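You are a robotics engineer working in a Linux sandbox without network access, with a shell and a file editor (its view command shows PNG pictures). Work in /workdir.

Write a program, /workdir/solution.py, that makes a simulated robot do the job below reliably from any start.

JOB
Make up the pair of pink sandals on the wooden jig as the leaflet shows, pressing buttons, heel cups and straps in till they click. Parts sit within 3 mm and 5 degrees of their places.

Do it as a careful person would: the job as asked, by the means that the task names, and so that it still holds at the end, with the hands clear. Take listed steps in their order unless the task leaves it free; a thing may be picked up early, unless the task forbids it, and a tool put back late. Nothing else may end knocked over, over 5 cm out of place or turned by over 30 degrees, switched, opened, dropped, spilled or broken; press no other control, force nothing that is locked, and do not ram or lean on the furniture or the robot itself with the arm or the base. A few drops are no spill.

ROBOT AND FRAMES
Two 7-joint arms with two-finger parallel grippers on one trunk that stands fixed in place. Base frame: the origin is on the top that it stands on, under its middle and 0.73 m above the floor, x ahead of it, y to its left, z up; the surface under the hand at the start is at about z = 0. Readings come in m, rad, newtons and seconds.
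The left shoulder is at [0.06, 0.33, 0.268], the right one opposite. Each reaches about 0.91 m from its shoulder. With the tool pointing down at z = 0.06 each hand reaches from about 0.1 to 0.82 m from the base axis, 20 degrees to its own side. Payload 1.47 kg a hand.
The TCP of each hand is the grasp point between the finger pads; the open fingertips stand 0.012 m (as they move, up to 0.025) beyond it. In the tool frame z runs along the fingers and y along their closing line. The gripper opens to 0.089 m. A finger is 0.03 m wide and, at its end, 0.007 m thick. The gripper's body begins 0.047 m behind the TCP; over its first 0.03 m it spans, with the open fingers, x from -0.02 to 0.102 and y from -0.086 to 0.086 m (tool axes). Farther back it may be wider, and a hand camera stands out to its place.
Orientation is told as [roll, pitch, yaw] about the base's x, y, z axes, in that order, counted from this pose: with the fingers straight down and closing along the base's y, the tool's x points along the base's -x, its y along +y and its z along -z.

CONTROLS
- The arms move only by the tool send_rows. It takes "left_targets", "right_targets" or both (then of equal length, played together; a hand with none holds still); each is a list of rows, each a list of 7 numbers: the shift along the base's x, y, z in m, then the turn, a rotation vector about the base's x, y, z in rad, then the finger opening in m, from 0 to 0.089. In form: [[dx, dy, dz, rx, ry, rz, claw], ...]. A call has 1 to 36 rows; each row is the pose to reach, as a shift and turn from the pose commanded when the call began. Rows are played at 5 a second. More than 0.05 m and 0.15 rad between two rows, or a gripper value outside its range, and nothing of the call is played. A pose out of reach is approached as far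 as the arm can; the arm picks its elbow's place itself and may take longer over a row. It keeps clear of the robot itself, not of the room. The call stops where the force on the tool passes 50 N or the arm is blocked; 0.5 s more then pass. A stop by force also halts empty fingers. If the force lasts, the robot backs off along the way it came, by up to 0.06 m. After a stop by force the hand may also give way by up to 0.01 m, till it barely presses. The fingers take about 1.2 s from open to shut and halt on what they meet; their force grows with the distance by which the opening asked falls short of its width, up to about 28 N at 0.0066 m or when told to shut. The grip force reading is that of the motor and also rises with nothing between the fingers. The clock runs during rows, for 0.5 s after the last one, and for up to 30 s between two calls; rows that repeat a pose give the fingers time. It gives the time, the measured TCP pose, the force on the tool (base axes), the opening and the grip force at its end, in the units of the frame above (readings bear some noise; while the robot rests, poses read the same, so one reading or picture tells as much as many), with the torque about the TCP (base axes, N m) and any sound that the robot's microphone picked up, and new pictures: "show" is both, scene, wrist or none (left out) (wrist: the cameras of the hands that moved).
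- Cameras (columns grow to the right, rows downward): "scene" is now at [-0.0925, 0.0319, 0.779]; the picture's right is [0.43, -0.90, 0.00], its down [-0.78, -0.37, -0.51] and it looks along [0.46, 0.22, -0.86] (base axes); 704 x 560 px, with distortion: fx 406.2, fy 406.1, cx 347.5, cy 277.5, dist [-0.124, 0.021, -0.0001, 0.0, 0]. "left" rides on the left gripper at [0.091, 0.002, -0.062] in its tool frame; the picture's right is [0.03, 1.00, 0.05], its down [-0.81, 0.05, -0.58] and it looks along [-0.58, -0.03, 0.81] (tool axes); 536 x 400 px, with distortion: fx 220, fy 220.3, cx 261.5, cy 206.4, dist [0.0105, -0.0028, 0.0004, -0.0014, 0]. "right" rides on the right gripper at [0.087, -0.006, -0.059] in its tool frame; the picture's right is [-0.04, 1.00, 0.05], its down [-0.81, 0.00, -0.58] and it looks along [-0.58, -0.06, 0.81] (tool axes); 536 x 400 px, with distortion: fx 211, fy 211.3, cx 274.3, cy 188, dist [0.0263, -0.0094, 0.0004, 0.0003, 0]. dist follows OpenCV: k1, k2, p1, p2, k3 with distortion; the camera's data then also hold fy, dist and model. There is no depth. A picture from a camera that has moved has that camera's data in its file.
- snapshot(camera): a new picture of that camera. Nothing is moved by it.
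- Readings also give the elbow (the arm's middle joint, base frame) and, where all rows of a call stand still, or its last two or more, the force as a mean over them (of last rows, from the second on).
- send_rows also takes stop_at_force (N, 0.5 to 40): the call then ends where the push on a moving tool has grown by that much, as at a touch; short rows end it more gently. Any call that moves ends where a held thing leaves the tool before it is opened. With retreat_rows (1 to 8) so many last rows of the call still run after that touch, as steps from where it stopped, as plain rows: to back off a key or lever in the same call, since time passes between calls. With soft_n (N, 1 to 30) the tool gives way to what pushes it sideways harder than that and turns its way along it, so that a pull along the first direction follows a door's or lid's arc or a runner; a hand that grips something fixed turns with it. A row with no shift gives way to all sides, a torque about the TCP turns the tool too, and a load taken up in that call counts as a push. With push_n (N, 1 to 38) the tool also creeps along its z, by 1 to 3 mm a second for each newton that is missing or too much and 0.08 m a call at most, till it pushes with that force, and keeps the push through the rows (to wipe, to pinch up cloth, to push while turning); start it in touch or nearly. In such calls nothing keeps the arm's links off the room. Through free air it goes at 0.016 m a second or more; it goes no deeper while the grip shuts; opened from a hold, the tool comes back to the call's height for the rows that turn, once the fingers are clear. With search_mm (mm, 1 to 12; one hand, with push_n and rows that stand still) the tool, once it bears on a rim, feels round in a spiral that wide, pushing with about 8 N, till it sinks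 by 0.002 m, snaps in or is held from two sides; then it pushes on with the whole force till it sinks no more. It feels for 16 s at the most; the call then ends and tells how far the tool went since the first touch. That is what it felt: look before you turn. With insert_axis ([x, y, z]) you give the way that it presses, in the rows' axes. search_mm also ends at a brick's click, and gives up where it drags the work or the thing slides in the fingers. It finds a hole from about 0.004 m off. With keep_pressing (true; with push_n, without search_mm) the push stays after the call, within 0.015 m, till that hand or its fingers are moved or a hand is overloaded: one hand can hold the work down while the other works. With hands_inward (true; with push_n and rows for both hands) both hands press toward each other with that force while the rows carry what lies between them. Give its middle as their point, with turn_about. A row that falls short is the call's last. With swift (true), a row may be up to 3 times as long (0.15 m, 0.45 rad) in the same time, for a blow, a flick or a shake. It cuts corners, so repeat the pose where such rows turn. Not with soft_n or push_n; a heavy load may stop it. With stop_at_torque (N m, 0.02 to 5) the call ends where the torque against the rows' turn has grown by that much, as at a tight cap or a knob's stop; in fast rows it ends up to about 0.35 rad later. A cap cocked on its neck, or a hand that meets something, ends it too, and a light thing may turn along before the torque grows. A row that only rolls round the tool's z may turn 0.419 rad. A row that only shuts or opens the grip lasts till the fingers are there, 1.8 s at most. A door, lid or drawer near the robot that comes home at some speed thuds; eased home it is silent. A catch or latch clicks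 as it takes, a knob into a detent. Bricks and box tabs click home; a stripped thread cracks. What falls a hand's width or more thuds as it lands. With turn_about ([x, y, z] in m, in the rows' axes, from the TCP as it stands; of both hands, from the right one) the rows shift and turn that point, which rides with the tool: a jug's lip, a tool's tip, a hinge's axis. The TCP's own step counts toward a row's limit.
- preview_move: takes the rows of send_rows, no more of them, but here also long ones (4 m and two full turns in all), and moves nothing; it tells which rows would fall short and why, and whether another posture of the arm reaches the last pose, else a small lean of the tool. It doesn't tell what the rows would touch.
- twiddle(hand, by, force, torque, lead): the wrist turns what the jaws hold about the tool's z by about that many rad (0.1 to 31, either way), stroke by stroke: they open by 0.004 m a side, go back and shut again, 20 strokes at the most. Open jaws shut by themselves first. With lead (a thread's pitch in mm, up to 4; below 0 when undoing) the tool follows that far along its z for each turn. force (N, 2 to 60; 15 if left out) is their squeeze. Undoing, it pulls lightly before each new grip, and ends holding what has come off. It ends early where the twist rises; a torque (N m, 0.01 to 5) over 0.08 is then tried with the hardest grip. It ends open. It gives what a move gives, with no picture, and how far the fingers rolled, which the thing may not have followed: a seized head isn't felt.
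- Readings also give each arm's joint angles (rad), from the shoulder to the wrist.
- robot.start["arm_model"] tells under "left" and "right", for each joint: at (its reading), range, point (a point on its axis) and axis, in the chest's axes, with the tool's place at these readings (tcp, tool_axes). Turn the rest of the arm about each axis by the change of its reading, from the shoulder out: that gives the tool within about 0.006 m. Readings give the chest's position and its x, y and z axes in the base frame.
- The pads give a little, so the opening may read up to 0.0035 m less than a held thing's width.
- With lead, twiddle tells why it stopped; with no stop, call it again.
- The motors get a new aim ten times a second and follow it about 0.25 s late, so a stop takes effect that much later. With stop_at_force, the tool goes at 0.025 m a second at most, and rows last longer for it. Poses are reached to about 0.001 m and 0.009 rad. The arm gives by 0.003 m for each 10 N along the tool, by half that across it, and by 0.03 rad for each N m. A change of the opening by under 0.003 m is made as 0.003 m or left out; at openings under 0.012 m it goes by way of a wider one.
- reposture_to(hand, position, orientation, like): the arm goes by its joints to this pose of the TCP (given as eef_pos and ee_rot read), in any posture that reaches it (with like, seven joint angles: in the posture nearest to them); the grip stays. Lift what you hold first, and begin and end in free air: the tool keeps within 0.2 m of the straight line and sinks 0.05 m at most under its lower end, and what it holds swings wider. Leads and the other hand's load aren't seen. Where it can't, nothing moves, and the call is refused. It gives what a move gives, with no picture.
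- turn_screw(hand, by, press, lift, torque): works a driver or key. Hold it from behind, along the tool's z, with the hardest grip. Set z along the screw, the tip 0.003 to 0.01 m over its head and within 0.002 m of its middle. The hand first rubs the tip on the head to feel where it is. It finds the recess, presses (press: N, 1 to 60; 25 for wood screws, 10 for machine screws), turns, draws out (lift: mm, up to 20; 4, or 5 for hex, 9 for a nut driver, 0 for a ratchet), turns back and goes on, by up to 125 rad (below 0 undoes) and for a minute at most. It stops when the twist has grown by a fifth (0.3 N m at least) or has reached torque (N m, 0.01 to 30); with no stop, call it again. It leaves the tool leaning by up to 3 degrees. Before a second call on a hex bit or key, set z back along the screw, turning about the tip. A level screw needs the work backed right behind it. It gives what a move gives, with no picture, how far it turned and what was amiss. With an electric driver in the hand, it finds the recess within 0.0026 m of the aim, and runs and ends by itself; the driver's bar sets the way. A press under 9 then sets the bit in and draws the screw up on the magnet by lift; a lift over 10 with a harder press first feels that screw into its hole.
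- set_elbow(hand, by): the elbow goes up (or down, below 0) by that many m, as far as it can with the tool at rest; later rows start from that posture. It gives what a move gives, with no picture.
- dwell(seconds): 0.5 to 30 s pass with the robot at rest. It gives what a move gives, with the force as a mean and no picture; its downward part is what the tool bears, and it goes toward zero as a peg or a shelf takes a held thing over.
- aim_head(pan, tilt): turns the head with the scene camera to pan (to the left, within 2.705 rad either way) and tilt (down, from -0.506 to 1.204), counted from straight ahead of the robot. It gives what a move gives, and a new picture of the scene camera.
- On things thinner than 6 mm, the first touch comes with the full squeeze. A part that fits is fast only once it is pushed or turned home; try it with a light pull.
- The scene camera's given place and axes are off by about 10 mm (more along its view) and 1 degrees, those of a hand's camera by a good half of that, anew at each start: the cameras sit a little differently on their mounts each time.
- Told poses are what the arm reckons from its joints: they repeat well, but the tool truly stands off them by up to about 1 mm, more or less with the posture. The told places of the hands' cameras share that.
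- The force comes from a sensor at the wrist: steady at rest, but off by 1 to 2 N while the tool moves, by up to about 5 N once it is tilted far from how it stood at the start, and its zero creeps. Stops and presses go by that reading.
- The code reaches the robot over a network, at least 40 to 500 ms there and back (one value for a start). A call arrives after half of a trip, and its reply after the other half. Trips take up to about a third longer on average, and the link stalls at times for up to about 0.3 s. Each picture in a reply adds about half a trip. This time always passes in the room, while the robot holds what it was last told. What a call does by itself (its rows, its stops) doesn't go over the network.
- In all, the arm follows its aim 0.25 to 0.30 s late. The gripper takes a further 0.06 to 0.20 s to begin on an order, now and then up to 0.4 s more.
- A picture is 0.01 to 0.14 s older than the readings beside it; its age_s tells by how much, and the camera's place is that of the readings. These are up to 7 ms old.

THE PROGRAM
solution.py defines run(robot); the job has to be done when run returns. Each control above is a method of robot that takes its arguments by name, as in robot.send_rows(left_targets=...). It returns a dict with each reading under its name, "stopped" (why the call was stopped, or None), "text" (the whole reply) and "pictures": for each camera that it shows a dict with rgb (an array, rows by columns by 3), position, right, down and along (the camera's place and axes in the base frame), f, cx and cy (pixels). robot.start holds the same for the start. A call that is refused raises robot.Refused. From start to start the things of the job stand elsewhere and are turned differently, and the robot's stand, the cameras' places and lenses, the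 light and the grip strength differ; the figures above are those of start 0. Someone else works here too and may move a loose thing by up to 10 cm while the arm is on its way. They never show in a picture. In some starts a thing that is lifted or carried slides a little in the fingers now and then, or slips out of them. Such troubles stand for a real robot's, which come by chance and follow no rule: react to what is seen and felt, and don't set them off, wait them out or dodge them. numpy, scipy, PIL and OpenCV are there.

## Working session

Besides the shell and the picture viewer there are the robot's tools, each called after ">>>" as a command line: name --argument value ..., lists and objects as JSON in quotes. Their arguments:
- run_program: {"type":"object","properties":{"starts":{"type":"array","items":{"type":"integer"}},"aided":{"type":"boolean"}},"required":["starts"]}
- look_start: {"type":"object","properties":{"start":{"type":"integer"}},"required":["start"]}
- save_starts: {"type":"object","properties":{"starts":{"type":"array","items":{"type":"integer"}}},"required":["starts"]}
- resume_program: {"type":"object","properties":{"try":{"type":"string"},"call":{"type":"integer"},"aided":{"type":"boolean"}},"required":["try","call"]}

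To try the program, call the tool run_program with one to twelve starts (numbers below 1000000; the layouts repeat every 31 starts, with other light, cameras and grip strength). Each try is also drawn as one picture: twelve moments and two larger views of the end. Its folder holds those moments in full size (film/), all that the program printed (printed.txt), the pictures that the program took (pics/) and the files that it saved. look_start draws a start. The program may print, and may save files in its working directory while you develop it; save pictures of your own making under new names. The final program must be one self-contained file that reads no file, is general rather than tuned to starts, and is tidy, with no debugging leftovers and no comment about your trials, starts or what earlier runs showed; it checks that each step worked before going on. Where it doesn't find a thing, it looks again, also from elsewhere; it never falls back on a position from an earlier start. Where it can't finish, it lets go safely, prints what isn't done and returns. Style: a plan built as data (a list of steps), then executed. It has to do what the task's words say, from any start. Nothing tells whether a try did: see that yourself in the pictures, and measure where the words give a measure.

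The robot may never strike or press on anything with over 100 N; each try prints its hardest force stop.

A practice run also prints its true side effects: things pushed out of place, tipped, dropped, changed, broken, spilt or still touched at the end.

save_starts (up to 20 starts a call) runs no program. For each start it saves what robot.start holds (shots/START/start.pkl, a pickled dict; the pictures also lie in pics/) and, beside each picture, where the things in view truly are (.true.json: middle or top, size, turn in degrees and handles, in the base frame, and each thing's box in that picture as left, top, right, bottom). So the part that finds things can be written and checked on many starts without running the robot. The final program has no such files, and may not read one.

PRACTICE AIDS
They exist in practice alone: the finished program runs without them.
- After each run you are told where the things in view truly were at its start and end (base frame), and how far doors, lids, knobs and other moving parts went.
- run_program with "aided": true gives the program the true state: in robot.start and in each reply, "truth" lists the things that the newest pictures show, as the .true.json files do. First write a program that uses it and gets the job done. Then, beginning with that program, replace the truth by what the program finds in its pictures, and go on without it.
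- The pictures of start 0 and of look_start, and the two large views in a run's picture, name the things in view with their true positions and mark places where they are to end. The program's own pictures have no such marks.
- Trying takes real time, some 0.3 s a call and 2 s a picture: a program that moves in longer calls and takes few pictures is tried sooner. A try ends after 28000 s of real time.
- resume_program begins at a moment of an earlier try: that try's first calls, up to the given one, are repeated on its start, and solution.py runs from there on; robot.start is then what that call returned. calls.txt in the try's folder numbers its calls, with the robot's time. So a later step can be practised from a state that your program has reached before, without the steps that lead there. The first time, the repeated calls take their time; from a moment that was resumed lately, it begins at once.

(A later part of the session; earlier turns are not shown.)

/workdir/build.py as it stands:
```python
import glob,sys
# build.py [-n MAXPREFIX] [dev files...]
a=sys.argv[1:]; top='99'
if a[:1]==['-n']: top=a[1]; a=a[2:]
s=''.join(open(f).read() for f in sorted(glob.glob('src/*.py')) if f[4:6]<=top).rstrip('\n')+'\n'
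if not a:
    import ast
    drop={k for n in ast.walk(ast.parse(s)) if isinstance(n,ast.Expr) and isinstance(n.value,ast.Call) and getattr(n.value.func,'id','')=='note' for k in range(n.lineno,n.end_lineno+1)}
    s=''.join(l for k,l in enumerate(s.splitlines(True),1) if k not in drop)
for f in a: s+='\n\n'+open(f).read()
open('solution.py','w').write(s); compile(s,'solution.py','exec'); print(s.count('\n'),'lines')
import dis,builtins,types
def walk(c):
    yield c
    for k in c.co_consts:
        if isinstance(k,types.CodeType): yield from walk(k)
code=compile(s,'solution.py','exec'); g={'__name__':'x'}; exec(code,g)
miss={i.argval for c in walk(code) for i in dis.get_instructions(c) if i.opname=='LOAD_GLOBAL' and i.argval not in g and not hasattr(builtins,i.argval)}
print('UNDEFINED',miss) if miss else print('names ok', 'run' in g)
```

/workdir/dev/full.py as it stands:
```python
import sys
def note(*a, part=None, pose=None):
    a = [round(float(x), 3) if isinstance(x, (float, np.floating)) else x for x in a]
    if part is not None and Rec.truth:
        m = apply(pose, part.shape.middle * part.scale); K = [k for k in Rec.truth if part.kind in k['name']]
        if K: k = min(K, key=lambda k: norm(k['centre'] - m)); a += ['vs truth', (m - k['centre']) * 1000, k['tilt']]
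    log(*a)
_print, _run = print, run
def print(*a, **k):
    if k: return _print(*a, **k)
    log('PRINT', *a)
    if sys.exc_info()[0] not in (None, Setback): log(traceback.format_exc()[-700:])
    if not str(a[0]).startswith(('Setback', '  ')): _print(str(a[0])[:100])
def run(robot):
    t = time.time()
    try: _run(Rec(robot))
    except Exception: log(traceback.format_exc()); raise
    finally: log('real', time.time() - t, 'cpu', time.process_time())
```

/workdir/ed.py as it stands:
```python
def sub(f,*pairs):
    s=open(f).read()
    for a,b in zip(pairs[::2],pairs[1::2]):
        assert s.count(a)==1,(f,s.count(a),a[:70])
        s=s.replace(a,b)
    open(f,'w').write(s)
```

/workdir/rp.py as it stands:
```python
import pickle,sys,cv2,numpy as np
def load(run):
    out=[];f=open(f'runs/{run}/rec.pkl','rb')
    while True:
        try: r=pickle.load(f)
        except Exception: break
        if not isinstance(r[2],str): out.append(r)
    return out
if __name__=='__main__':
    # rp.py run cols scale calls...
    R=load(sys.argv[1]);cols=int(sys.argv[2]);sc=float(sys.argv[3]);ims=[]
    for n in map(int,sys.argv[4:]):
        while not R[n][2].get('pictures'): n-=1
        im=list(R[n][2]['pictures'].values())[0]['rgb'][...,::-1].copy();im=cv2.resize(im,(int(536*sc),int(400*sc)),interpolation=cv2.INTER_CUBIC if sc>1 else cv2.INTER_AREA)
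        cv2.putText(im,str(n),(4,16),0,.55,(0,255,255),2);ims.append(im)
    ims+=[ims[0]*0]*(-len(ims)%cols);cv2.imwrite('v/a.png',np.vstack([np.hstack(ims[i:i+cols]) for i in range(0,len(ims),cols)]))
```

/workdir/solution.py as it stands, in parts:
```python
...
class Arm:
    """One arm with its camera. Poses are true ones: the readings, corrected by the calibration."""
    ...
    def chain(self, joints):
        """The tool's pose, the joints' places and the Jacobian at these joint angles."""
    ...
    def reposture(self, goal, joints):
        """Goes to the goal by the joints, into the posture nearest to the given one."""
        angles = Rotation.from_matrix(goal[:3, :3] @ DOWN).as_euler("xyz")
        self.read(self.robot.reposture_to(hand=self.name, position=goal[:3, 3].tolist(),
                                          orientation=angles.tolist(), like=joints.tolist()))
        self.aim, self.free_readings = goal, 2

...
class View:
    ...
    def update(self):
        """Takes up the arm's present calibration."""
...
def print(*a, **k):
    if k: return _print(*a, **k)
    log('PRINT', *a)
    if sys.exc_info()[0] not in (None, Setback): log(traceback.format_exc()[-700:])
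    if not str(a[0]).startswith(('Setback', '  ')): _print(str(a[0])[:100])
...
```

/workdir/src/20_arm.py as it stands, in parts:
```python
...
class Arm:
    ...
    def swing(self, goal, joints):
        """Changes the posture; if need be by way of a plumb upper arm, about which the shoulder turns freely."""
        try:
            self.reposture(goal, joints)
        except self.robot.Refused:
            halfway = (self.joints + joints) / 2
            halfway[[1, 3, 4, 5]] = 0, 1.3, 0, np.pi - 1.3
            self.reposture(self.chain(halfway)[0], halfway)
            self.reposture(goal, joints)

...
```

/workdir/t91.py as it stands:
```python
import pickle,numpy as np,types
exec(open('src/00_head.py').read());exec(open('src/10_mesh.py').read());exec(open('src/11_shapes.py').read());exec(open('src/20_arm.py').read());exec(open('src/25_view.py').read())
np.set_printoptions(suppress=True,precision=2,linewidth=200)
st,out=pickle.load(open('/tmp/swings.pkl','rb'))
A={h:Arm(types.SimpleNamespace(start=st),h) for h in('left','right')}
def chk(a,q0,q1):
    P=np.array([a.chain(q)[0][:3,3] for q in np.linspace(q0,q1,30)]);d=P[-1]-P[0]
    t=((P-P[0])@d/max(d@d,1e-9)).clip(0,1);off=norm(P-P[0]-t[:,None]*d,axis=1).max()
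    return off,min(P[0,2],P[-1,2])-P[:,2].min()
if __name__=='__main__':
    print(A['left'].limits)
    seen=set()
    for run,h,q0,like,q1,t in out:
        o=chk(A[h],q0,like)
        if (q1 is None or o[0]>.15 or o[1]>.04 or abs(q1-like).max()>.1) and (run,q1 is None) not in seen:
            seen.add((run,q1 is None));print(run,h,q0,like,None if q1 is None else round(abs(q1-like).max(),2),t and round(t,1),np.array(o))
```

```bash
cd /workdir && python lg.py 071_start212 110 135 | cut -c1-150; grep -n reposture runs/071_start212/calls.txt; OMP_NUM_THREADS=1 python mkres.py 070_start229 650 2 && python build.py dev/rec.py dev/full.py dev/state.py
```

```text
111 held outsole 0.82 0.824 [-0.15 1.04 0.26 2.74 -0.01 -4.39]
112 route 0.096 outsole 0.013
114 held outsole 0.843 0.84 [-0.25 1.05 0.38 2.67 -0.85 -4.14]
115  > left hand would fall short: row 4 (row 4: joint 1, 7 at its end (1 is at the shoulder); short by 0.022 m and 0.017 rad; another posture of the 
116  > left hand would fall short: row 4 (row 4: joint 1, 7 at its end (1 is at the shoulder); short by 0.022 m and 0.017 rad; another posture of the 
117 route 0.34 outsole 0.014
118 REFUSED reposture_to it found no way there; nothing moved
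118 REFUSED reposture_to it found no way there; nothing moved
118 PRINT Setback: it found no way there; nothing moved
118 elf.read(self.robot.reposture_to(hand=self.name, position=goal[:3, 3].tolist(),
120  > left hand out of reach, approached as far as the arm can: row 1
121 route 0.375 outsole 0.023
123 held outsole 0.814 0.821 [-0.07 1.07 0.14 2.56 1.16 -5.35]
125 set -2.0 [0.09 0.5 -0.22 2.94 -2.35 4.35] [-0.7 0. -0.4]
129 confirm outsole 0.824 267 [-0.21 0.33 -0.11 -0.1 0.09 1.37] vs truth [0.67 -0.19 -0.5] 0
130 route 0.138 None 0.014
134  > left hand out of reach, approached as far as the arm can: row 1
135 route 0.138 None 0.057
resume at 651 44204 place the buckle strap of the left sandal
2158 lines
names ok True
```

View /workdir/v/a.png

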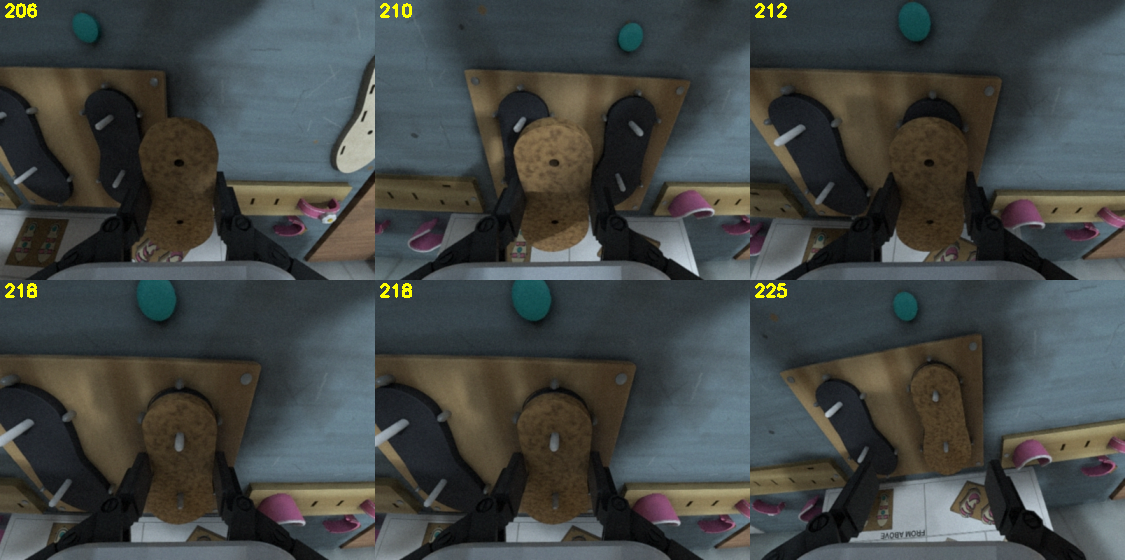

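```bash
cd /workdir && cp solution.py /tmp/sol229.py && cat > dev/sw.py <<'E'
def run(robot):
    np.set_printoptions(suppress=True, precision=2)
    import pickle,base64,types
    st=dict(robot.start);st.update(pickle.loads(base64.b64decode(MODEL)))
    a=Arm(types.SimpleNamespace(start=st),'left');a.robot=robot
    q1=np.array([-0.48,-0.4,0,2.11,0,1.43,2.81])
    def t(q):
        q=np.array(q,float)
        try: a.reposture(a.chain(q)[0],q);print('ok ',q,a.joints);return True
        except robot.Refused as e: print('REF',q,str(e)[:40])
    print(a.joints)
    q0=a.joints.copy()
    for j2 in (.05,-.05,.2,-.2):
        m=(q0+q1)/2;m[[1,3,4,5]]=j2,1.3,0,np.pi-1.3
        if t(m): t(q1);t(q0);break
    for j4 in (1.7,1.3):
      for j2 in (0,.1):
        m=q0.copy();m[[1,3,4,5]]=j2,j4,0,np.pi-j4;t(m)
    m=(q0+q1)/2;m[[1,3,4,5]]=0,1.3,0,np.pi-1.3;t(m)
    m=q1.copy();m[[1,3,4,5]]=-.1,1.3,0,np.pi-1.3;t(m)
    t(q1)
E
python - <<'E'
import pickle,base64
st,_=pickle.load(open('/tmp/swings.pkl','rb'))
from rp import load
s=pickle.load(open('runs/070_start212/rec.pkl','rb'))[2]
p={k:{kk:vv for kk,vv in v.items() if kk!='rgb'} for k,v in s['pictures'].items()}
open('dev/model.py','w').write('MODEL=%r\n'%base64.b64encode(pickle.dumps({'arm_model':s['arm_model'],'pictures':p,'chest position':s['chest position'],'chest axes':s['chest axes']})))
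E
python build.py dev/model.py dev/sw.py
```

```text
2126 lines
UNDEFINED {'note'}
```

>>> resume_program --try "070_start212" --call 118

```text
start 212: the program ran to its end; ended at 203 s after 11 calls; force stops 0; side effects: sa outsole l is still touched; picture: runs/072_start212/film.png
truly, at the start (base frame, m): left black outsole middle [0.245, 0.654, 0.016], turned 8.0 degrees; left cork midsole middle [0.164, 0.738, 0.004], turned 9.0 degrees; left cream footbed middle [0.278, 0.061, 0.002], turned -139.0 degrees; right black outsole middle [0.286, 0.296, 0.016], turned 1.0 degrees; right cork midsole middle [0.299, 0.188, 0.004], turned 12.0 degrees; right cream footbed middle [0.202, 0.856, 0.002], turned -178.0 degrees; teal cushion button middle [0.006, 0.525, 0.002], turned 21.0 degrees; teal cushion button middle [0.15, 0.561, 0.002], turned -7.0 degrees; pink heel cup middle [0.064, 0.513, 0.019], turned 19.0 degrees; pink buckle strap middle [0.491, 0.824, 0.007], turned -32.0 degrees; pink flower strap middle [0.376, 0.853, 0.023], turned 6.0 degrees; teal cushion button middle [0.076, 0.624, 0.002], turned -138.0 degrees; teal cushion button middle [0.151, 0.442, 0.002], turned 55.0 degrees; pink heel cup middle [0.429, 0.298, 0.023], turned 6.0 degrees; pink buckle strap middle [0.443, 0.214, 0.029], turned 6.0 degrees; pink flower strap middle [0.571, 0.21, 0.008], turned -48.0 degrees
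truly, at the end (base frame, m): left black outsole middle [0.404, 0.496, 0.335], turned 6.0 degrees; left cork midsole middle [0.164, 0.738, 0.004], turned 9.0 degrees; left cream footbed middle [0.278, 0.061, 0.002], turned -139.0 degrees; right black outsole middle [0.286, 0.296, 0.016], turned 1.0 degrees; right cork midsole middle [0.299, 0.188, 0.004], turned 12.0 degrees; right cream footbed middle [0.202, 0.856, 0.002], turned -178.0 degrees; teal cushion button middle [0.006, 0.525, 0.002], turned 21.0 degrees; teal cushion button middle [0.15, 0.561, 0.002], turned -7.0 degrees; pink heel cup middle [0.064, 0.513, 0.019], turned 19.0 degrees; pink buckle strap middle [0.491, 0.824, 0.007], turned -32.0 degrees; pink flower strap middle [0.376, 0.853, 0.023], turned 6.0 degrees; teal cushion button middle [0.076, 0.624, 0.002], turned -138.0 degrees; teal cushion button middle [0.151, 0.442, 0.002], turned 55.0 degrees; pink heel cup middle [0.429, 0.298, 0.023], turned 6.0 degrees; pink buckle strap middle [0.443, 0.214, 0.029], turned 6.0 degrees; pink flower strap middle [0.571, 0.21, 0.008], turned -48.0 degrees
[-2.92  0.66  2.35  2.09 -0.45  1.56  2.85]
REF [-1.7   0.05  1.18  1.3   0.    1.84  2.83] it found no way there; nothing moved
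REF [-1.7  -0.05  1.18  1.3   0.    1.84  2.83] it found no way there; nothing moved
REF [-1.7   0.2   1.18  1.3   0.    1.84  2.83] it found no way there; nothing moved
REF [-1.7  -0.2   1.18  1.3   0.    1.84  2.83] it found no way there; nothing moved
ok  [-2.92  0.    2.35  1.7   0.    1.44  2.85] [-2.73  0.01  2.17  1.7  -0.    1.44  2.85]
ok  [-2.92  0.1   2.35  1.7   0.    1.44  2.85] [-2.7   0.14  2.17  1.71 -0.04  1.44  2.88]
ok  [-2.92  0.    2.35  1.3   0.    1.84  2.85] [-2.63  0.01  2.08  1.31 -0.01  1.84  2.85]
ok  [-2.92  0.1   2.35  1.3   0.    1.84  2.85] [-2.81  0.12  2.26  1.3  -0.02  1.84  2.87]
ok  [-1.7   0.    1.18  1.3   0.    1.84  2.83] [-2.08  0.    1.56  1.3  -0.    1.84  2.83]
ok  [-0.48 -0.1   0.    1.3   0.    1.84  2.81] [-0.47 -0.09 -0.01  1.29 -0.    1.85  2.81]
ok  [-0.48 -0.4   0.    2.11  0.    1.43  2.81] [-0.47 -0.4  -0.    2.11 -0.    1.43  2.81]
```

```bash
cd /workdir && python - <<'E'
from ed import sub
sub('src/20_arm.py','''            halfway = (self.joints + joints) / 2
            halfway[[1, 3, 4, 5]] = 0, 1.3, 0, np.pi - 1.3
            self.reposture(self.chain(halfway)[0], halfway)
''','''            for between in np.linspace(self.joints, joints, 3):
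                between[[1, 3, 4, 5]] = 0, 1.4, 0, np.pi - 1.4
                self.reposture(self.chain(between)[0], between)
''')
E
python build.py dev/rec.py dev/full.py dev/state.py
```

```text
2158 lines
names ok True
```

>>> resume_program --try "070_start229" --call 651 --aided true

```text
start 229: the program ran to its end; ended at 1120 s after 117 calls; force stops 0; side effects: none; picture: runs/073_start229/film.png
truly, at the start (base frame, m): left black outsole middle [0.297, 0.235, 0.008], turned 4.0 degrees; left cork midsole middle [0.22, 0.317, -0.003], turned 26.0 degrees; left cream footbed middle [0.252, 0.438, -0.005], turned 5.0 degrees; right black outsole middle [0.305, -0.113, 0.008], turned -13.0 degrees; right cork midsole middle [0.315, -0.229, -0.003], turned 28.0 degrees; right cream footbed middle [0.233, -0.347, -0.005], turned -12.0 degrees; teal cushion button middle [0.136, 0.196, -0.005], turned 27.0 degrees; teal cushion button middle [0.103, 0.054, -0.005], turned -72.0 degrees; pink heel cup middle [0.434, 0.257, 0.015], turned 4.0 degrees; pink buckle strap middle [0.561, 0.427, 0.0], turned -120.0 degrees; pink flower strap middle [0.515, 0.354, 0.0], turned -51.0 degrees; teal cushion button middle [0.162, -0.036, -0.005], turned 145.0 degrees; pink heel cup middle [0.575, -0.184, 0.011], turned 128.0 degrees; pink buckle strap middle [0.491, -0.381, 0.0], turned -144.0 degrees; pink flower strap middle [0.657, -0.298, 0.0], turned 82.0 degrees; sandal leaflet middle [0.608, 0.085, 0.121], turned -87.0 degrees
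truly, at the end (base frame, m): left black outsole middle [0.364, 0.115, 0.022], turned 4.0 degrees; left cork midsole middle [0.364, 0.116, 0.019], turned 4.0 degrees; left cream footbed middle [0.363, 0.115, 0.03], turned 5.0 degrees; right black outsole middle [0.371, -0.001, 0.022], turned 3.0 degrees; right cork midsole middle [0.371, -0.001, 0.019], turned 3.0 degrees; right cream footbed middle [0.371, -0.001, 0.03], turned 2.0 degrees; teal cushion button middle [0.307, 0.111, 0.04], turned 83.0 degrees; teal cushion button middle [0.381, 0.117, 0.04], turned -24.0 degrees; pink heel cup middle [0.307, 0.111, 0.048], turned 5.0 degrees; pink buckle strap middle [0.356, 0.118, 0.053], turned 5.0 degrees; pink flower strap middle [0.515, 0.354, 0.0], turned -51.0 degrees; teal cushion button middle [0.315, -0.004, 0.04], turned -158.0 degrees; teal cushion button middle [0.389, -0.001, 0.04], turned 175.0 degrees; pink heel cup middle [0.315, -0.004, 0.048], turned 2.0 degrees; pink buckle strap middle [0.491, -0.381, 0.0], turned -144.0 degrees; pink flower strap middle [0.657, -0.298, 0.0], turned 82.0 degrees
Both sandals are made up.
```

```bash
cd /workdir && python lg.py 073_start229 668 690 | cut -c1-150; grep -n reposture runs/073_start229/calls.txt; python lg.py 073_start229
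```

```text
670 held buckle strap 0.839 0.86 [0.16 0.04 -0.4 0.09 -2.35 0.6]
672  > left hand would fall short: row 24 (row 24: the arm would meet the robot's body; short by 0.039 m and 6.51 rad; another posture of the arm reac
673  > left hand would fall short: row 24 (row 24: the arm would meet the robot's body; short by 0.038 m and 6.51 rad; another posture of the arm reac
674 route 0.34 buckle strap 0.007
675 REFUSED reposture_to it found no way there; nothing moved
678 REFUSED reposture_to it found no way there; nothing moved
678 PRINT Setback: it found no way there; nothing moved
678 elf.read(self.robot.reposture_to(hand=self.name, position=goal[:3, 3].tolist(),
680  > left hand would fall short: row 23 (row 23: joint 2, 7 at its end (1 is at the shoulder); short by 0.032 m and 6.056 rad; another posture of th
681  > left hand would fall short: row 23 (row 23: joint 2, 7 at its end (1 is at the shoulder); short by 0.032 m and 6.056 rad; another posture of th
682 route 0.485 buckle strap 0.001
683 REFUSED reposture_to it found no way there; nothing moved
683 REFUSED reposture_to it found no way there; nothing moved
683 PRINT Setback: it found no way there; nothing moved
683 elf.read(self.robot.reposture_to(hand=self.name, position=goal[:3, 3].tolist(),
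690 route 0.123 None 0.001
676:676 980.7 s reposture_to
677:677 984.7 s reposture_to
678:678 989.0 s reposture_to
675 REFUSED reposture_to it found no way there; nothing moved <place buckle strap of left>
678 REFUSED reposture_to it found no way there; nothing moved
678 it found no way there; nothing moved
683 REFUSED reposture_to it found no way there; nothing moved
683 REFUSED reposture_to it found no way there; nothing moved
683 it found no way there; nothing moved
764 Both sandals are made up. <press buckle strap of left>
764 real 178.4292435646057 cpu 14.971647788
```

```bash
cd /workdir && cat > t94.py <<'E'
from t91 import *
import sys
f=open(f'runs/{sys.argv[1]}/rec.pkl','rb');n=0
while True:
    try: name,kw,r=pickle.load(f)
    except EOFError: break
    n+=not isinstance(r,str)
    if name=='reposture_to':
        h=kw['hand'];q0=np.array(last[h+'_joint angles'])
        print(n,q0,np.array(kw['like']),np.array(kw['position']),np.array(kw['orientation']),'REF' if isinstance(r,str) else np.array(r[h+'_joint angles']),np.array(chk(A[h],q0,np.array(kw['like']))))
    if not isinstance(r,str) and 'left_joint angles' in r: last=r
print(last['right_eef_pos'],last['right_joint angles'],last['right_elbow'],last['head pan, tilt'])
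E
OMP_NUM_THREADS=1 python t94.py 073_start229; ls runs/073_start229/film; python t94.py 070_start229 | tail -8
```

```text
25 [-2.56  0.51  2.55  2.1  -0.28  1.48  2.77] [ 1.18 -0.4  -0.    2.11 -0.    1.43 -2.49] [ 0.2  -0.    0.34] [ 0.   -0.   -0.53] REF [0.17 0.15]
26 [-2.56  0.51  2.55  2.1  -0.28  1.48  2.77] [-2.56  0.    2.55  1.4   0.    1.74  2.77] [0.51 0.33 0.45] [-0.    0.   -0.36] [-2.4  -0.    2.39  1.4   0.    1.75  2.77] [0.02 0.  ]
27 [-2.4  -0.    2.39  1.4   0.    1.75  2.77] [-0.69  0.    1.27  1.4   0.    1.74  0.14] [0.44 0.08 0.45] [ 0.  -0.   2.7] [-1.78  0.01  2.36  1.41 -0.01  1.74  0.14] [0.02 0.  ]
28 [-1.78  0.01  2.36  1.41 -0.01  1.74  0.14] [ 1.18  0.   -0.    1.4   0.    1.74 -2.49] [ 0.23 -0.09  0.45] [-0.    0.   -0.53] [-1.2  -0.    2.37  1.4   0.01  1.75 -2.49] [0.02 0.  ]
28 [-1.2  -0.    2.37  1.4   0.01  1.75 -2.49] [ 1.18 -0.4  -0.    2.11 -0.    1.43 -2.49] [ 0.2  -0.    0.34] [ 0.   -0.   -0.53] REF [0.05 0.  ]
33 [-1.21  0.5   2.56  2.1  -0.27  1.47 -2.23] [-0.2  -0.4   0.    2.11  0.    1.43  2.49] [0.41 0.4  0.34] [ 0.    0.   -0.45] REF [0.17 0.15]
33 [-1.21  0.5   2.56  2.1  -0.27  1.47 -2.23] [-1.21  0.    2.56  1.4   0.    1.74 -2.23] [ 0.16 -0.11  0.45] [ 0.    0.   -0.44] REF [0.02 0.  ]
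[0.3148, -0.5847, 0.3197] [-1.438, -0.478, 0.518, 2.166, 0.23, 1.403, -1.763] [0.0729, -0.233, 0.549] [0.063, 1.075]
00_0s.png
01_40s.png
02_89s.png
03_121s.png
04_195s.png
05_271s.png
06_382s.png
07_523s.png
08_723s.png
09_847s.png
10_995s.png
11_1120s.png
676 [-2.59  0.5   2.57  2.1  -0.27  1.47  2.75] [ 1.17 -0.4  -0.    2.11 -0.    1.43 -2.49] [ 0.2  -0.    0.34] [-0.    0.   -0.52] REF [0.17 0.15]
717 [-2.58  0.5   2.56  2.1  -0.27  1.47  2.76] [ 1.17 -0.4  -0.    2.11 -0.    1.43 -2.49] [ 0.2  -0.    0.34] [-0.    0.   -0.52] REF [0.17 0.15]
758 [-2.58  0.5   2.56  2.1  -0.27  1.47  2.75] [ 1.17 -0.4  -0.    2.11 -0.    1.43 -2.49] [ 0.2  -0.    0.34] [ 0.    0.   -0.52] REF [0.17 0.15]
799 [-2.58  0.5   2.56  2.1  -0.27  1.48  2.74] [ 1.18 -0.4  -0.    2.11 -0.    1.43 -2.48] [ 0.2  -0.    0.34] [-0.   -0.   -0.52] REF [0.17 0.15]
840 [-2.55  0.51  2.54  2.1  -0.28  1.48  2.75] [ 1.18 -0.4  -0.    2.11 -0.    1.43 -2.49] [ 0.2  -0.    0.34] [-0.    0.   -0.53] REF [0.17 0.15]
984 [-0.98 -0.5   0.59  2.1   0.28  1.48  2.19] [ 1.19 -0.4   0.    2.11  0.    1.43 -2.47] [ 0.19 -0.    0.34] [ 0.    0.   -0.52] [ 1.17 -0.4   0.02  2.11  0.01  1.43 -2.47] [0.08 0.  ]
[0.3154, -0.5843, 0.3201] [-0.283, -0.447, -0.403, 2.169, -0.169, 1.389, 0.738] [-0.0249, -0.3271, 0.5532] [0.063, 1.075]
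```

View /workdir/runs/073_start229/film.png

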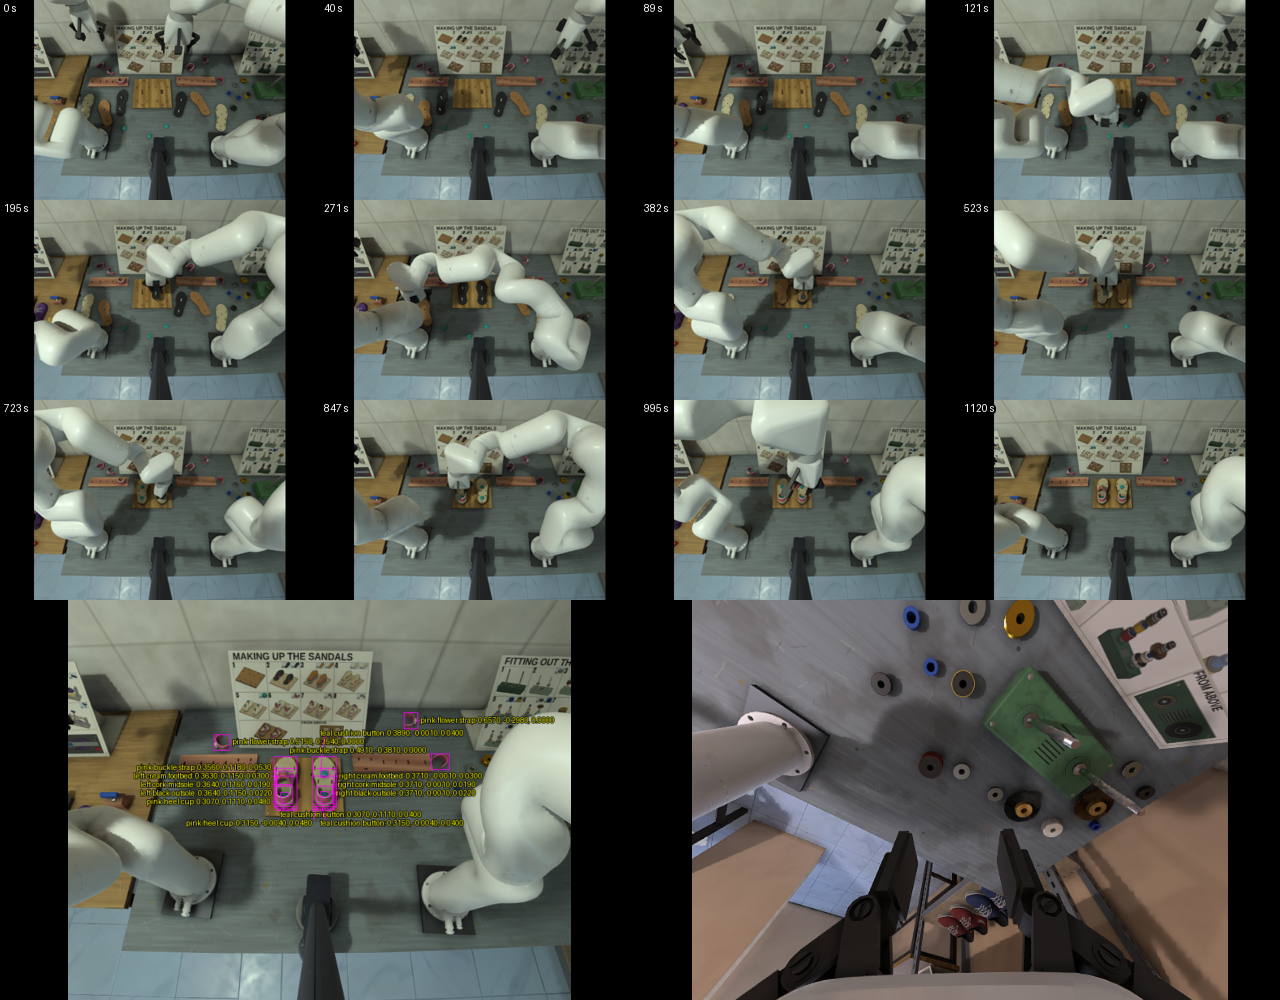

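```bash
cd /workdir && python - <<'E'
from ed import sub
sub('src/20_arm.py','''            for between in np.linspace(self.joints, joints, 3):
                between[[1, 3, 4, 5]] = 0, 1.4, 0, np.pi - 1.4
''','''            for between in np.array([self.joints, joints]):
                between[[1, 3, 4, 5]] = np.copysign(0.09, between[1]), 1.55, 0, 1.68
''','''"""Changes the posture; if need be by way of a plumb upper arm, about which the shoulder turns freely."""''','''"""Changes the posture; if need be with the upper arm nearly plumb between, so that the shoulder turns freely."""''')
E
python build.py dev/rec.py dev/full.py dev/state.py
```

```text
2158 lines
names ok True
```

>>> resume_program --try "070_start229" --call 651 --aided true

```text
start 229: the program ran to its end; ended at 1158 s after 145 calls; force stops 0; side effects: none; picture: runs/074_start229/film.png
truly, at the start (base frame, m): left black outsole middle [0.297, 0.235, 0.008], turned 4.0 degrees; left cork midsole middle [0.22, 0.317, -0.003], turned 26.0 degrees; left cream footbed middle [0.252, 0.438, -0.005], turned 5.0 degrees; right black outsole middle [0.305, -0.113, 0.008], turned -13.0 degrees; right cork midsole middle [0.315, -0.229, -0.003], turned 28.0 degrees; right cream footbed middle [0.233, -0.347, -0.005], turned -12.0 degrees; teal cushion button middle [0.136, 0.196, -0.005], turned 27.0 degrees; teal cushion button middle [0.103, 0.054, -0.005], turned -72.0 degrees; pink heel cup middle [0.434, 0.257, 0.015], turned 4.0 degrees; pink buckle strap middle [0.561, 0.427, 0.0], turned -120.0 degrees; pink flower strap middle [0.515, 0.354, 0.0], turned -51.0 degrees; teal cushion button middle [0.162, -0.036, -0.005], turned 145.0 degrees; pink heel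 cup middle [0.575, -0.184, 0.011], turned 128.0 degrees; pink buckle strap middle [0.491, -0.381, 0.0], turned -144.0 degrees; pink flower strap middle [0.657, -0.298, 0.0], turned 82.0 degrees; sandal leaflet middle [0.608, 0.085, 0.121], turned -87.0 degrees
truly, at the end (base frame, m): left black outsole middle [0.363, 0.115, 0.022], turned 4.0 degrees; left cork midsole middle [0.363, 0.115, 0.019], turned 4.0 degrees; left cream footbed middle [0.363, 0.115, 0.03], turned 5.0 degrees; right black outsole middle [0.371, -0.001, 0.022], turned 3.0 degrees; right cork midsole middle [0.371, -0.001, 0.019], turned 3.0 degrees; right cream footbed middle [0.371, -0.001, 0.03], turned 2.0 degrees; teal cushion button middle [0.306, 0.111, 0.04], turned 83.0 degrees; teal cushion button middle [0.381, 0.117, 0.04], turned -24.0 degrees; pink heel cup middle [0.307, 0.111, 0.048], turned 5.0 degrees; pink buckle strap middle [0.356, 0.117, 0.053], turned 5.0 degrees; pink flower strap middle [0.515, 0.354, 0.0], turned -51.0 degrees; teal cushion button middle [0.315, -0.004, 0.04], turned -158.0 degrees; teal cushion button middle [0.389, -0.001, 0.04], turned 175.0 degrees; pink heel cup middle [0.315, -0.004, 0.048], turned 2.0 degrees; pink buckle strap middle [0.491, -0.381, 0.0], turned -144.0 degrees; pink flower strap middle [0.657, -0.298, 0.0], turned 82.0 degrees
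Both sandals are made up.
```

```bash
cd /workdir && OMP_NUM_THREADS=1 python t94.py 074_start229; python lg.py 074_start229; OMP_NUM_THREADS=1 python mkres.py 070_start212 98 1 && python build.py dev/rec.py dev/full.py dev/state.py
```

```text
24 [-2.53  0.52  2.54  2.11 -0.29  1.48  2.78] [ 1.17 -0.4  -0.    2.11 -0.    1.43 -2.49] [ 0.2  -0.    0.34] [-0.    0.   -0.52] REF [0.17 0.15]
25 [-2.53  0.52  2.54  2.11 -0.29  1.48  2.78] [-2.53  0.09  2.54  1.55  0.    1.68  2.78] [0.5  0.34 0.43] [-0.05 -0.   -0.36] [-2.38  0.1   2.4   1.55 -0.02  1.68  2.8 ] [0.01 0.  ]
25 [-2.38  0.1   2.4   1.55 -0.02  1.68  2.8 ] [ 1.17 -0.09 -0.    1.55  0.    1.68 -2.49] [ 0.23 -0.07  0.43] [-0.   -0.   -0.52] REF [0.1  0.03]
[0.3145, -0.5855, 0.3196] [-1.056, -0.414, 0.216, 2.171, 0.089, 1.377, 0.59] [0.0351, -0.263, 0.557] [0.063, 1.075]
674 REFUSED reposture_to it found no way there; nothing moved <place buckle strap of left>
675 REFUSED reposture_to it found no way there; nothing moved
675 it found no way there; nothing moved
794 Both sandals are made up. <press buckle strap of left>
794 real 215.68244552612305 cpu 21.025225575
resume at 98 41852 place the outsole of the left sandal
2158 lines
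names ok True
```

>>> resume_program --try "070_start212" --call 98 --aided true

```text
start 212: the program ran to its end; ended at 240 s after 87 calls; force stops 0; side effects: none; picture: runs/075_start212/film.png
truly, at the start (base frame, m): left black outsole middle [0.245, 0.654, 0.016], turned 8.0 degrees; left cork midsole middle [0.164, 0.738, 0.004], turned 9.0 degrees; left cream footbed middle [0.278, 0.061, 0.002], turned -139.0 degrees; right black outsole middle [0.286, 0.296, 0.016], turned 1.0 degrees; right cork midsole middle [0.299, 0.188, 0.004], turned 12.0 degrees; right cream footbed middle [0.202, 0.856, 0.002], turned -178.0 degrees; teal cushion button middle [0.006, 0.525, 0.002], turned 21.0 degrees; teal cushion button middle [0.15, 0.561, 0.002], turned -7.0 degrees; pink heel cup middle [0.064, 0.513, 0.019], turned 19.0 degrees; pink buckle strap middle [0.491, 0.824, 0.007], turned -32.0 degrees; pink flower strap middle [0.376, 0.853, 0.023], turned 6.0 degrees; teal cushion button middle [0.076, 0.624, 0.002], turned -138.0 degrees; teal cushion button middle [0.151, 0.442, 0.002], turned 55.0 degrees; pink heel cup middle [0.429, 0.298, 0.023], turned 6.0 degrees; pink buckle strap middle [0.443, 0.214, 0.029], turned 6.0 degrees; pink flower strap middle [0.571, 0.21, 0.008], turned -48.0 degrees
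truly, at the end (base frame, m): left black outsole middle [0.324, 0.539, 0.03], turned 6.0 degrees; left cork midsole middle [0.164, 0.738, 0.004], turned 9.0 degrees; left cream footbed middle [0.278, 0.061, 0.002], turned -139.0 degrees; right black outsole middle [0.286, 0.296, 0.016], turned 1.0 degrees; right cork midsole middle [0.299, 0.188, 0.004], turned 12.0 degrees; right cream footbed middle [0.202, 0.856, 0.002], turned -178.0 degrees; teal cushion button middle [0.006, 0.525, 0.002], turned 21.0 degrees; teal cushion button middle [0.15, 0.561, 0.002], turned -7.0 degrees; pink heel cup middle [0.064, 0.513, 0.019], turned 19.0 degrees; pink buckle strap middle [0.491, 0.824, 0.007], turned -32.0 degrees; pink flower strap middle [0.376, 0.853, 0.023], turned 6.0 degrees; teal cushion button middle [0.076, 0.624, 0.002], turned -138.0 degrees; teal cushion button middle [0.151, 0.442, 0.002], turned 55.0 degrees; pink heel cup middle [0.429, 0.298, 0.023], turned 6.0 degrees; pink buckle strap middle [0.443, 0.214, 0.029], turned 6.0 degrees; pink flower strap middle [0.571, 0.21, 0.008], turned -48.0 degrees
Both sandals are made up.
```

```bash
cd /workdir && OMP_NUM_THREADS=1 python t94.py 075_start212; python lg.py 075_start212
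```

```text
21 [-2.94  0.65  2.36  2.09 -0.43  1.55  2.83] [-0.47 -0.4  -0.    2.11 -0.    1.43  2.81] [0.38 0.49 0.34] [0.   0.   0.15] REF [0.16 0.16]
22 [-2.94  0.65  2.36  2.09 -0.43  1.55  2.83] [-2.94  0.09  2.36  1.55  0.    1.68  2.83] [0.42 0.58 0.42] [-0.07  0.    0.27] [-2.9   0.09  2.33  1.55 -0.01  1.68  2.83] [0.01 0.  ]
22 [-2.9   0.09  2.33  1.55 -0.01  1.68  2.83] [-0.47 -0.09 -0.    1.55  0.    1.68  2.81] [0.45 0.53 0.43] [ 0.   -0.    0.15] REF [0.04 0.03]
[0.4199, -0.3299, 0.32] [0.042, -0.408, -0.033, 2.176, -0.014, 1.37, 2.281] [-0.0081, -0.335, 0.5578] [0.813, 0.942]
118 REFUSED reposture_to it found no way there; nothing moved <place outsole of left>
119 REFUSED reposture_to it found no way there; nothing moved
119 it found no way there; nothing moved
183 Both sandals are made up. <place outsole of left>
183 real 102.8428521156311 cpu 3.354864923
```

```bash
cd /workdir; cat > dev/sw.py <<'E'
def run(robot):
    np.set_printoptions(suppress=True, precision=2)
    import pickle,base64,types
    st=dict(robot.start);st.update(pickle.loads(base64.b64decode(MODEL)))
    a=Arm(types.SimpleNamespace(start=st),'left');a.robot=robot
    q1=np.array([-0.48,-0.4,0,2.11,0,1.43,2.81])
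    L=open('sw.txt','w')
    def t(q):
        q=np.array(q,float)
        try: a.reposture(a.chain(q)[0],q);print('ok ',q[[0,1,2,6]],a.joints[[0,1,2,6]],file=L,flush=True);return True
        except robot.Refused as e: print('REF',q[[0,1,2,6]],file=L,flush=True)
    q0=a.joints.copy();q0[0]+=.15
    def seq(qb,n,j2):
        print('--',n,j2,file=L)
        ends=np.array([a.joints,qb])
        for e in ends: e[[1,3,4,5]]=np.copysign(j2,e[1]),1.55,0,1.59+j2
        for q in np.linspace(*ends,n): t(q)
        t(qb)
    q2=np.array([1.17,-.4,0,2.11,0,1.43,-2.49])
    for n,j2 in ((6,.2),(4,.1),(3,.1),(2,.1),(2,.03)):
        seq(q1,n,j2);seq(q0,n,j2)
    for n,j2 in ((6,.2),(4,.1)):
        seq(q2,n,j2);seq(q0,n,j2)
E
python build.py dev/model.py dev/sw.py
```

```text
2128 lines
UNDEFINED {'note'}
```

>>> resume_program --try "070_start212" --call 118

```text
start 212: the program ran to its end; ended at 308 s after 68 calls; force stops 0; side effects: sa outsole l is still touched; picture: runs/076_start212/film.png
truly, at the start (base frame, m): left black outsole middle [0.245, 0.654, 0.016], turned 8.0 degrees; left cork midsole middle [0.164, 0.738, 0.004], turned 9.0 degrees; left cream footbed middle [0.278, 0.061, 0.002], turned -139.0 degrees; right black outsole middle [0.286, 0.296, 0.016], turned 1.0 degrees; right cork midsole middle [0.299, 0.188, 0.004], turned 12.0 degrees; right cream footbed middle [0.202, 0.856, 0.002], turned -178.0 degrees; teal cushion button middle [0.006, 0.525, 0.002], turned 21.0 degrees; teal cushion button middle [0.15, 0.561, 0.002], turned -7.0 degrees; pink heel cup middle [0.064, 0.513, 0.019], turned 19.0 degrees; pink buckle strap middle [0.491, 0.824, 0.007], turned -32.0 degrees; pink flower strap middle [0.376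, 0.853, 0.023], turned 6.0 degrees; teal cushion button middle [0.076, 0.624, 0.002], turned -138.0 degrees; teal cushion button middle [0.151, 0.442, 0.002], turned 55.0 degrees; pink heel cup middle [0.429, 0.298, 0.023], turned 6.0 degrees; pink buckle strap middle [0.443, 0.214, 0.029], turned 6.0 degrees; pink flower strap middle [0.571, 0.21, 0.008], turned -48.0 degrees
truly, at the end (base frame, m): left black outsole middle [0.485, 0.267, 0.389], turned -128.0 degrees; left cork midsole middle [0.164, 0.738, 0.004], turned 9.0 degrees; left cream footbed middle [0.278, 0.061, 0.002], turned -139.0 degrees; right black outsole middle [0.286, 0.296, 0.016], turned 1.0 degrees; right cork midsole middle [0.299, 0.188, 0.004], turned 12.0 degrees; right cream footbed middle [0.202, 0.856, 0.002], turned -178.0 degrees; teal cushion button middle [0.006, 0.525, 0.002], turned 21.0 degrees; teal cushion button middle [0.15, 0.561, 0.002], turned -7.0 degrees; pink heel cup middle [0.064, 0.513, 0.019], turned 19.0 degrees; pink buckle strap middle [0.491, 0.824, 0.007], turned -32.0 degrees; pink flower strap middle [0.376, 0.853, 0.023], turned 6.0 degrees; teal cushion button middle [0.076, 0.624, 0.002], turned -138.0 degrees; teal cushion button middle [0.151, 0.442, 0.002], turned 55.0 degrees; pink heel cup middle [0.429, 0.298, 0.023], turned 6.0 degrees; pink buckle strap middle [0.443, 0.214, 0.029], turned 6.0 degrees; pink flower strap middle [0.571, 0.21, 0.008], turned -48.0 degrees
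```

```bash
cd /workdir && cat runs/076_start212/sw.txt | tr -s ' '
```

```text
-- 6 0.2
ok [-2.92 0.2 2.35 2.85] [-2.9 0.2 2.33 2.85]
ok [-2.43 0.12 1.88 2.84] [-2.36 0.16 1.84 2.87]
ok [-1.95 0.04 1.41 2.83] [-1.83 0.01 1.28 2.82]
ok [-1.46 -0.04 0.94 2.82] [-1.37 -0.04 0.85 2.83]
ok [-0.97 -0.12 0.47 2.82] [-0.92 -0.12 0.42 2.82]
ok [-0.48 -0.2 0. 2.81] [-0.48 -0.2 0. 2.81]
ok [-0.48 -0.4 0. 2.81] [-0.48 -0.4 0. 2.81]
-- 6 0.2
ok [-0.48 -0.2 0. 2.81] [-0.49 -0.2 0.01 2.81]
ok [-0.94 -0.12 0.47 2.82] [-0.9 -0.12 0.44 2.82]
ok [-1.4 -0.04 0.94 2.82] [-1.37 -0.04 0.92 2.83]
ok [-1.86 0.04 1.41 2.83] [-1.38 0. 0.9 2.8 ]
ok [-2.31 0.12 1.88 2.84] [-2.24 0.15 1.84 2.87]
ok [-2.77 0.2 2.35 2.85] [-2.72 0.21 2.32 2.87]
ok [-2.77 0.66 2.35 2.85] [-2.77 0.67 2.35 2.85]
-- 4 0.1
ok [-2.77 0.1 2.35 2.85] [-2.62 0.12 2.22 2.87]
ok [-2. 0.03 1.57 2.84] [-2.14 0.02 1.69 2.83]
ok [-1.24 -0.03 0.78 2.82] [-1.2 -0.03 0.74 2.83]
ok [-0.48 -0.1 0. 2.81] [-0.5 -0.1 0.02 2.81]
ok [-0.48 -0.4 0. 2.81] [-0.5 -0.4 0.02 2.8 ]
-- 4 0.1
ok [-0.5 -0.1 0.02 2.8 ] [-0.51 -0.1 0.02 2.81]
ok [-1.26 -0.03 0.8 2.82] [-1.17 -0.03 0.71 2.82]
ok [-2.02 0.03 1.58 2.83] [-1.17 -0. 0.7 2.81]
REF [-2.77 0.1 2.35 2.85]
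REF [-2.77 0.66 2.35 2.85]
-- 3 0.1
ok [-1.17 -0.1 0.7 2.81] [-1.16 -0.1 0.69 2.81]
ok [-0.82 -0.1 0.35 2.81] [-0.83 -0.1 0.35 2.81]
ok [-0.48 -0.1 0. 2.81] [-0.5 -0.1 0.02 2.81]
ok [-0.48 -0.4 0. 2.81] [-0.5 -0.41 0.02 2.8 ]
-- 3 0.1
ok [-0.5 -0.1 0.02 2.8 ] [-0.5 -0.1 0.02 2.8 ]
ok [-1.64 0. 1.19 2.83] [-1.35 0. 0.9 2.83]
ok [-2.77 0.1 2.35 2.85] [-2.62 0.12 2.22 2.86]
ok [-2.77 0.66 2.35 2.85] [-2.75 0.67 2.35 2.86]
-- 2 0.1
ok [-2.75 0.1 2.35 2.86] [-2.6 0.11 2.21 2.88]
REF [-0.48 -0.1 0. 2.81]
REF [-0.48 -0.4 0. 2.81]
-- 2 0.1
ok [-2.6 0.1 2.21 2.88] [-2.47 0.12 2.1 2.9 ]
ok [-2.77 0.1 2.35 2.85] [-2.62 0.12 2.22 2.86]
ok [-2.77 0.66 2.35 2.85] [-2.75 0.68 2.34 2.86]
-- 2 0.03
ok [-2.75 0.03 2.34 2.86] [-2.59 0.03 2.18 2.87]
ok [-0.48 -0.03 0. 2.81] [-0.57 -0.03 0.09 2.81]
ok [-0.48 -0.4 0. 2.81] [-0.47 -0.4 -0. 2.81]
-- 2 0.03
ok [-0.47 -0.03 -0. 2.81] [-0.47 -0.03 -0. 2.81]
ok [-2.77 0.03 2.35 2.85] [ 0.51 -0.04 -0.92 2.86]
REF [-2.77 0.66 2.35 2.85]
-- 6 0.2
ok [ 0.51 -0.2 -0.92 2.86] [ 0.48 -0.2 -0.9 2.85]
ok [ 0.64 -0.2 -0.74 1.79] [ 0.7 -0.21 -0.78 1.81]
ok [ 0.78 -0.2 -0.55 0.72] [ 0.8 -0.2 -0.57 0.73]
ok [ 0.91 -0.2 -0.37 -0.35] [ 0.92 -0.2 -0.38 -0.35]
ok [ 1.04 -0.2 -0.18 -1.42] [ 1.04 -0.2 -0.18 -1.42]
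ok [ 1.17 -0.2 0. -2.49] [ 1.16 -0.2 0.01 -2.49]
ok [ 1.17 -0.4 0. -2.49] [ 1.14 -0.4 0.02 -2.5 ]
-- 6 0.2
ok [ 1.14 -0.2 0.02 -2.5 ] [ 1.13 -0.2 0.03 -2.5 ]
ok [ 0.36 -0.12 0.49 -1.43] [ 0.38 -0.12 0.47 -1.43]
ok [-0.42 -0.04 0.95 -0.36] [-0.3 -0.04 0.84 -0.36]
ok [-1.21 0.04 1.42 0.71] [-1.17 0.02 1.37 0.69]
ok [-1.99 0.12 1.89 1.78] [-1.9 0.15 1.83 1.81]
ok [-2.77 0.2 2.35 2.85] [-2.71 0.21 2.31 2.86]
ok [-2.77 0.66 2.35 2.85] [-2.76 0.67 2.35 2.85]
-- 4 0.1
ok [-2.76 0.1 2.35 2.85] [-2.61 0.12 2.22 2.87]
ok [-1.45 0.03 1.57 1.07] [-1.54 0. 1.63 1.04]
ok [-0.14 -0.03 0.78 -0.71] [-0.2 -0.03 0.84 -0.71]
ok [ 1.17 -0.1 0. -2.49] [ 1.12 -0.1 0.04 -2.49]
ok [ 1.17 -0.4 0. -2.49] [ 1.17 -0.4 0. -2.49]
-- 4 0.1
ok [ 1.17 -0.1 0. -2.49] [ 1.16 -0.1 0.01 -2.49]
ok [-0.15 -0.03 0.78 -0.71] [-0.1 -0.04 0.74 -0.71]
ok [-1.46 0.03 1.57 1.07] [-0.34 0.01 0.43 1.04]
REF [-2.77 0.1 2.35 2.85]
REF [-2.77 0.66 2.35 2.85]
```

```bash
cd /workdir && python - <<'E'
from ed import sub
sub('src/20_arm.py','''            for between in np.array([self.joints, joints]):
                between[[1, 3, 4, 5]] = np.copysign(0.09, between[1]), 1.55, 0, 1.68
''','''            first, last = ((q[0], np.copysign(0.2, q[1]), q[2], 1.6, 0, 1.7, q[6]) for q in (self.joints, joints))
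            for between in np.linspace(first, last, 6):
''','''"""Changes the posture; if need be with the upper arm nearly plumb between, so that the shoulder turns freely."""''','''"""Changes the posture; if need be in steps with the upper arm nearly plumb, where the shoulder turns freely."""''')
E
python build.py dev/rec.py dev/full.py dev/state.py; awk 'length>120' src/20_arm.py
```

```text
2158 lines
names ok True
```

>>> resume_program --try "070_start212" --call 98 --aided true

```text
start 212: the program ran to its end; ended at 194 s after 44 calls; force stops 0; side effects: none; picture: runs/077_start212/film.png
truly, at the start (base frame, m): left black outsole middle [0.245, 0.654, 0.016], turned 8.0 degrees; left cork midsole middle [0.164, 0.738, 0.004], turned 9.0 degrees; left cream footbed middle [0.278, 0.061, 0.002], turned -139.0 degrees; right black outsole middle [0.286, 0.296, 0.016], turned 1.0 degrees; right cork midsole middle [0.299, 0.188, 0.004], turned 12.0 degrees; right cream footbed middle [0.202, 0.856, 0.002], turned -178.0 degrees; teal cushion button middle [0.006, 0.525, 0.002], turned 21.0 degrees; teal cushion button middle [0.15, 0.561, 0.002], turned -7.0 degrees; pink heel cup middle [0.064, 0.513, 0.019], turned 19.0 degrees; pink buckle strap middle [0.491, 0.824, 0.007], turned -32.0 degrees; pink flower strap middle [0.376, 0.853, 0.023], turned 6.0 degrees; teal cushion button middle [0.076, 0.624, 0.002], turned -138.0 degrees; teal cushion button middle [0.151, 0.442, 0.002], turned 55.0 degrees; pink heel cup middle [0.429, 0.298, 0.023], turned 6.0 degrees; pink buckle strap middle [0.443, 0.214, 0.029], turned 6.0 degrees; pink flower strap middle [0.571, 0.21, 0.008], turned -48.0 degrees
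truly, at the end (base frame, m): left black outsole middle [0.324, 0.539, 0.03], turned 6.0 degrees; left cork midsole middle [0.164, 0.738, 0.004], turned 9.0 degrees; left cream footbed middle [0.278, 0.061, 0.002], turned -139.0 degrees; right black outsole middle [0.286, 0.296, 0.016], turned 1.0 degrees; right cork midsole middle [0.299, 0.188, 0.004], turned 12.0 degrees; right cream footbed middle [0.202, 0.856, 0.002], turned -178.0 degrees; teal cushion button middle [0.006, 0.525, 0.002], turned 21.0 degrees; teal cushion button middle [0.15, 0.561, 0.002], turned -7.0 degrees; pink heel cup middle [0.064, 0.513, 0.019], turned 19.0 degrees; pink buckle strap middle [0.491, 0.824, 0.007], turned -32.0 degrees; teal cushion button middle [0.076, 0.624, 0.002], turned -138.0 degrees; teal cushion button middle [0.151, 0.442, 0.002], turned 55.0 degrees; pink heel cup middle [0.429, 0.298, 0.023], turned 6.0 degrees; pink buckle strap middle [0.443, 0.214, 0.029], turned 6.0 degrees; pink flower strap middle [0.571, 0.21, 0.008], turned -48.0 degrees; finisher leaflet middle [0.644, -0.278, 0.128], turned -84.0 degrees
Both sandals are made up.
```

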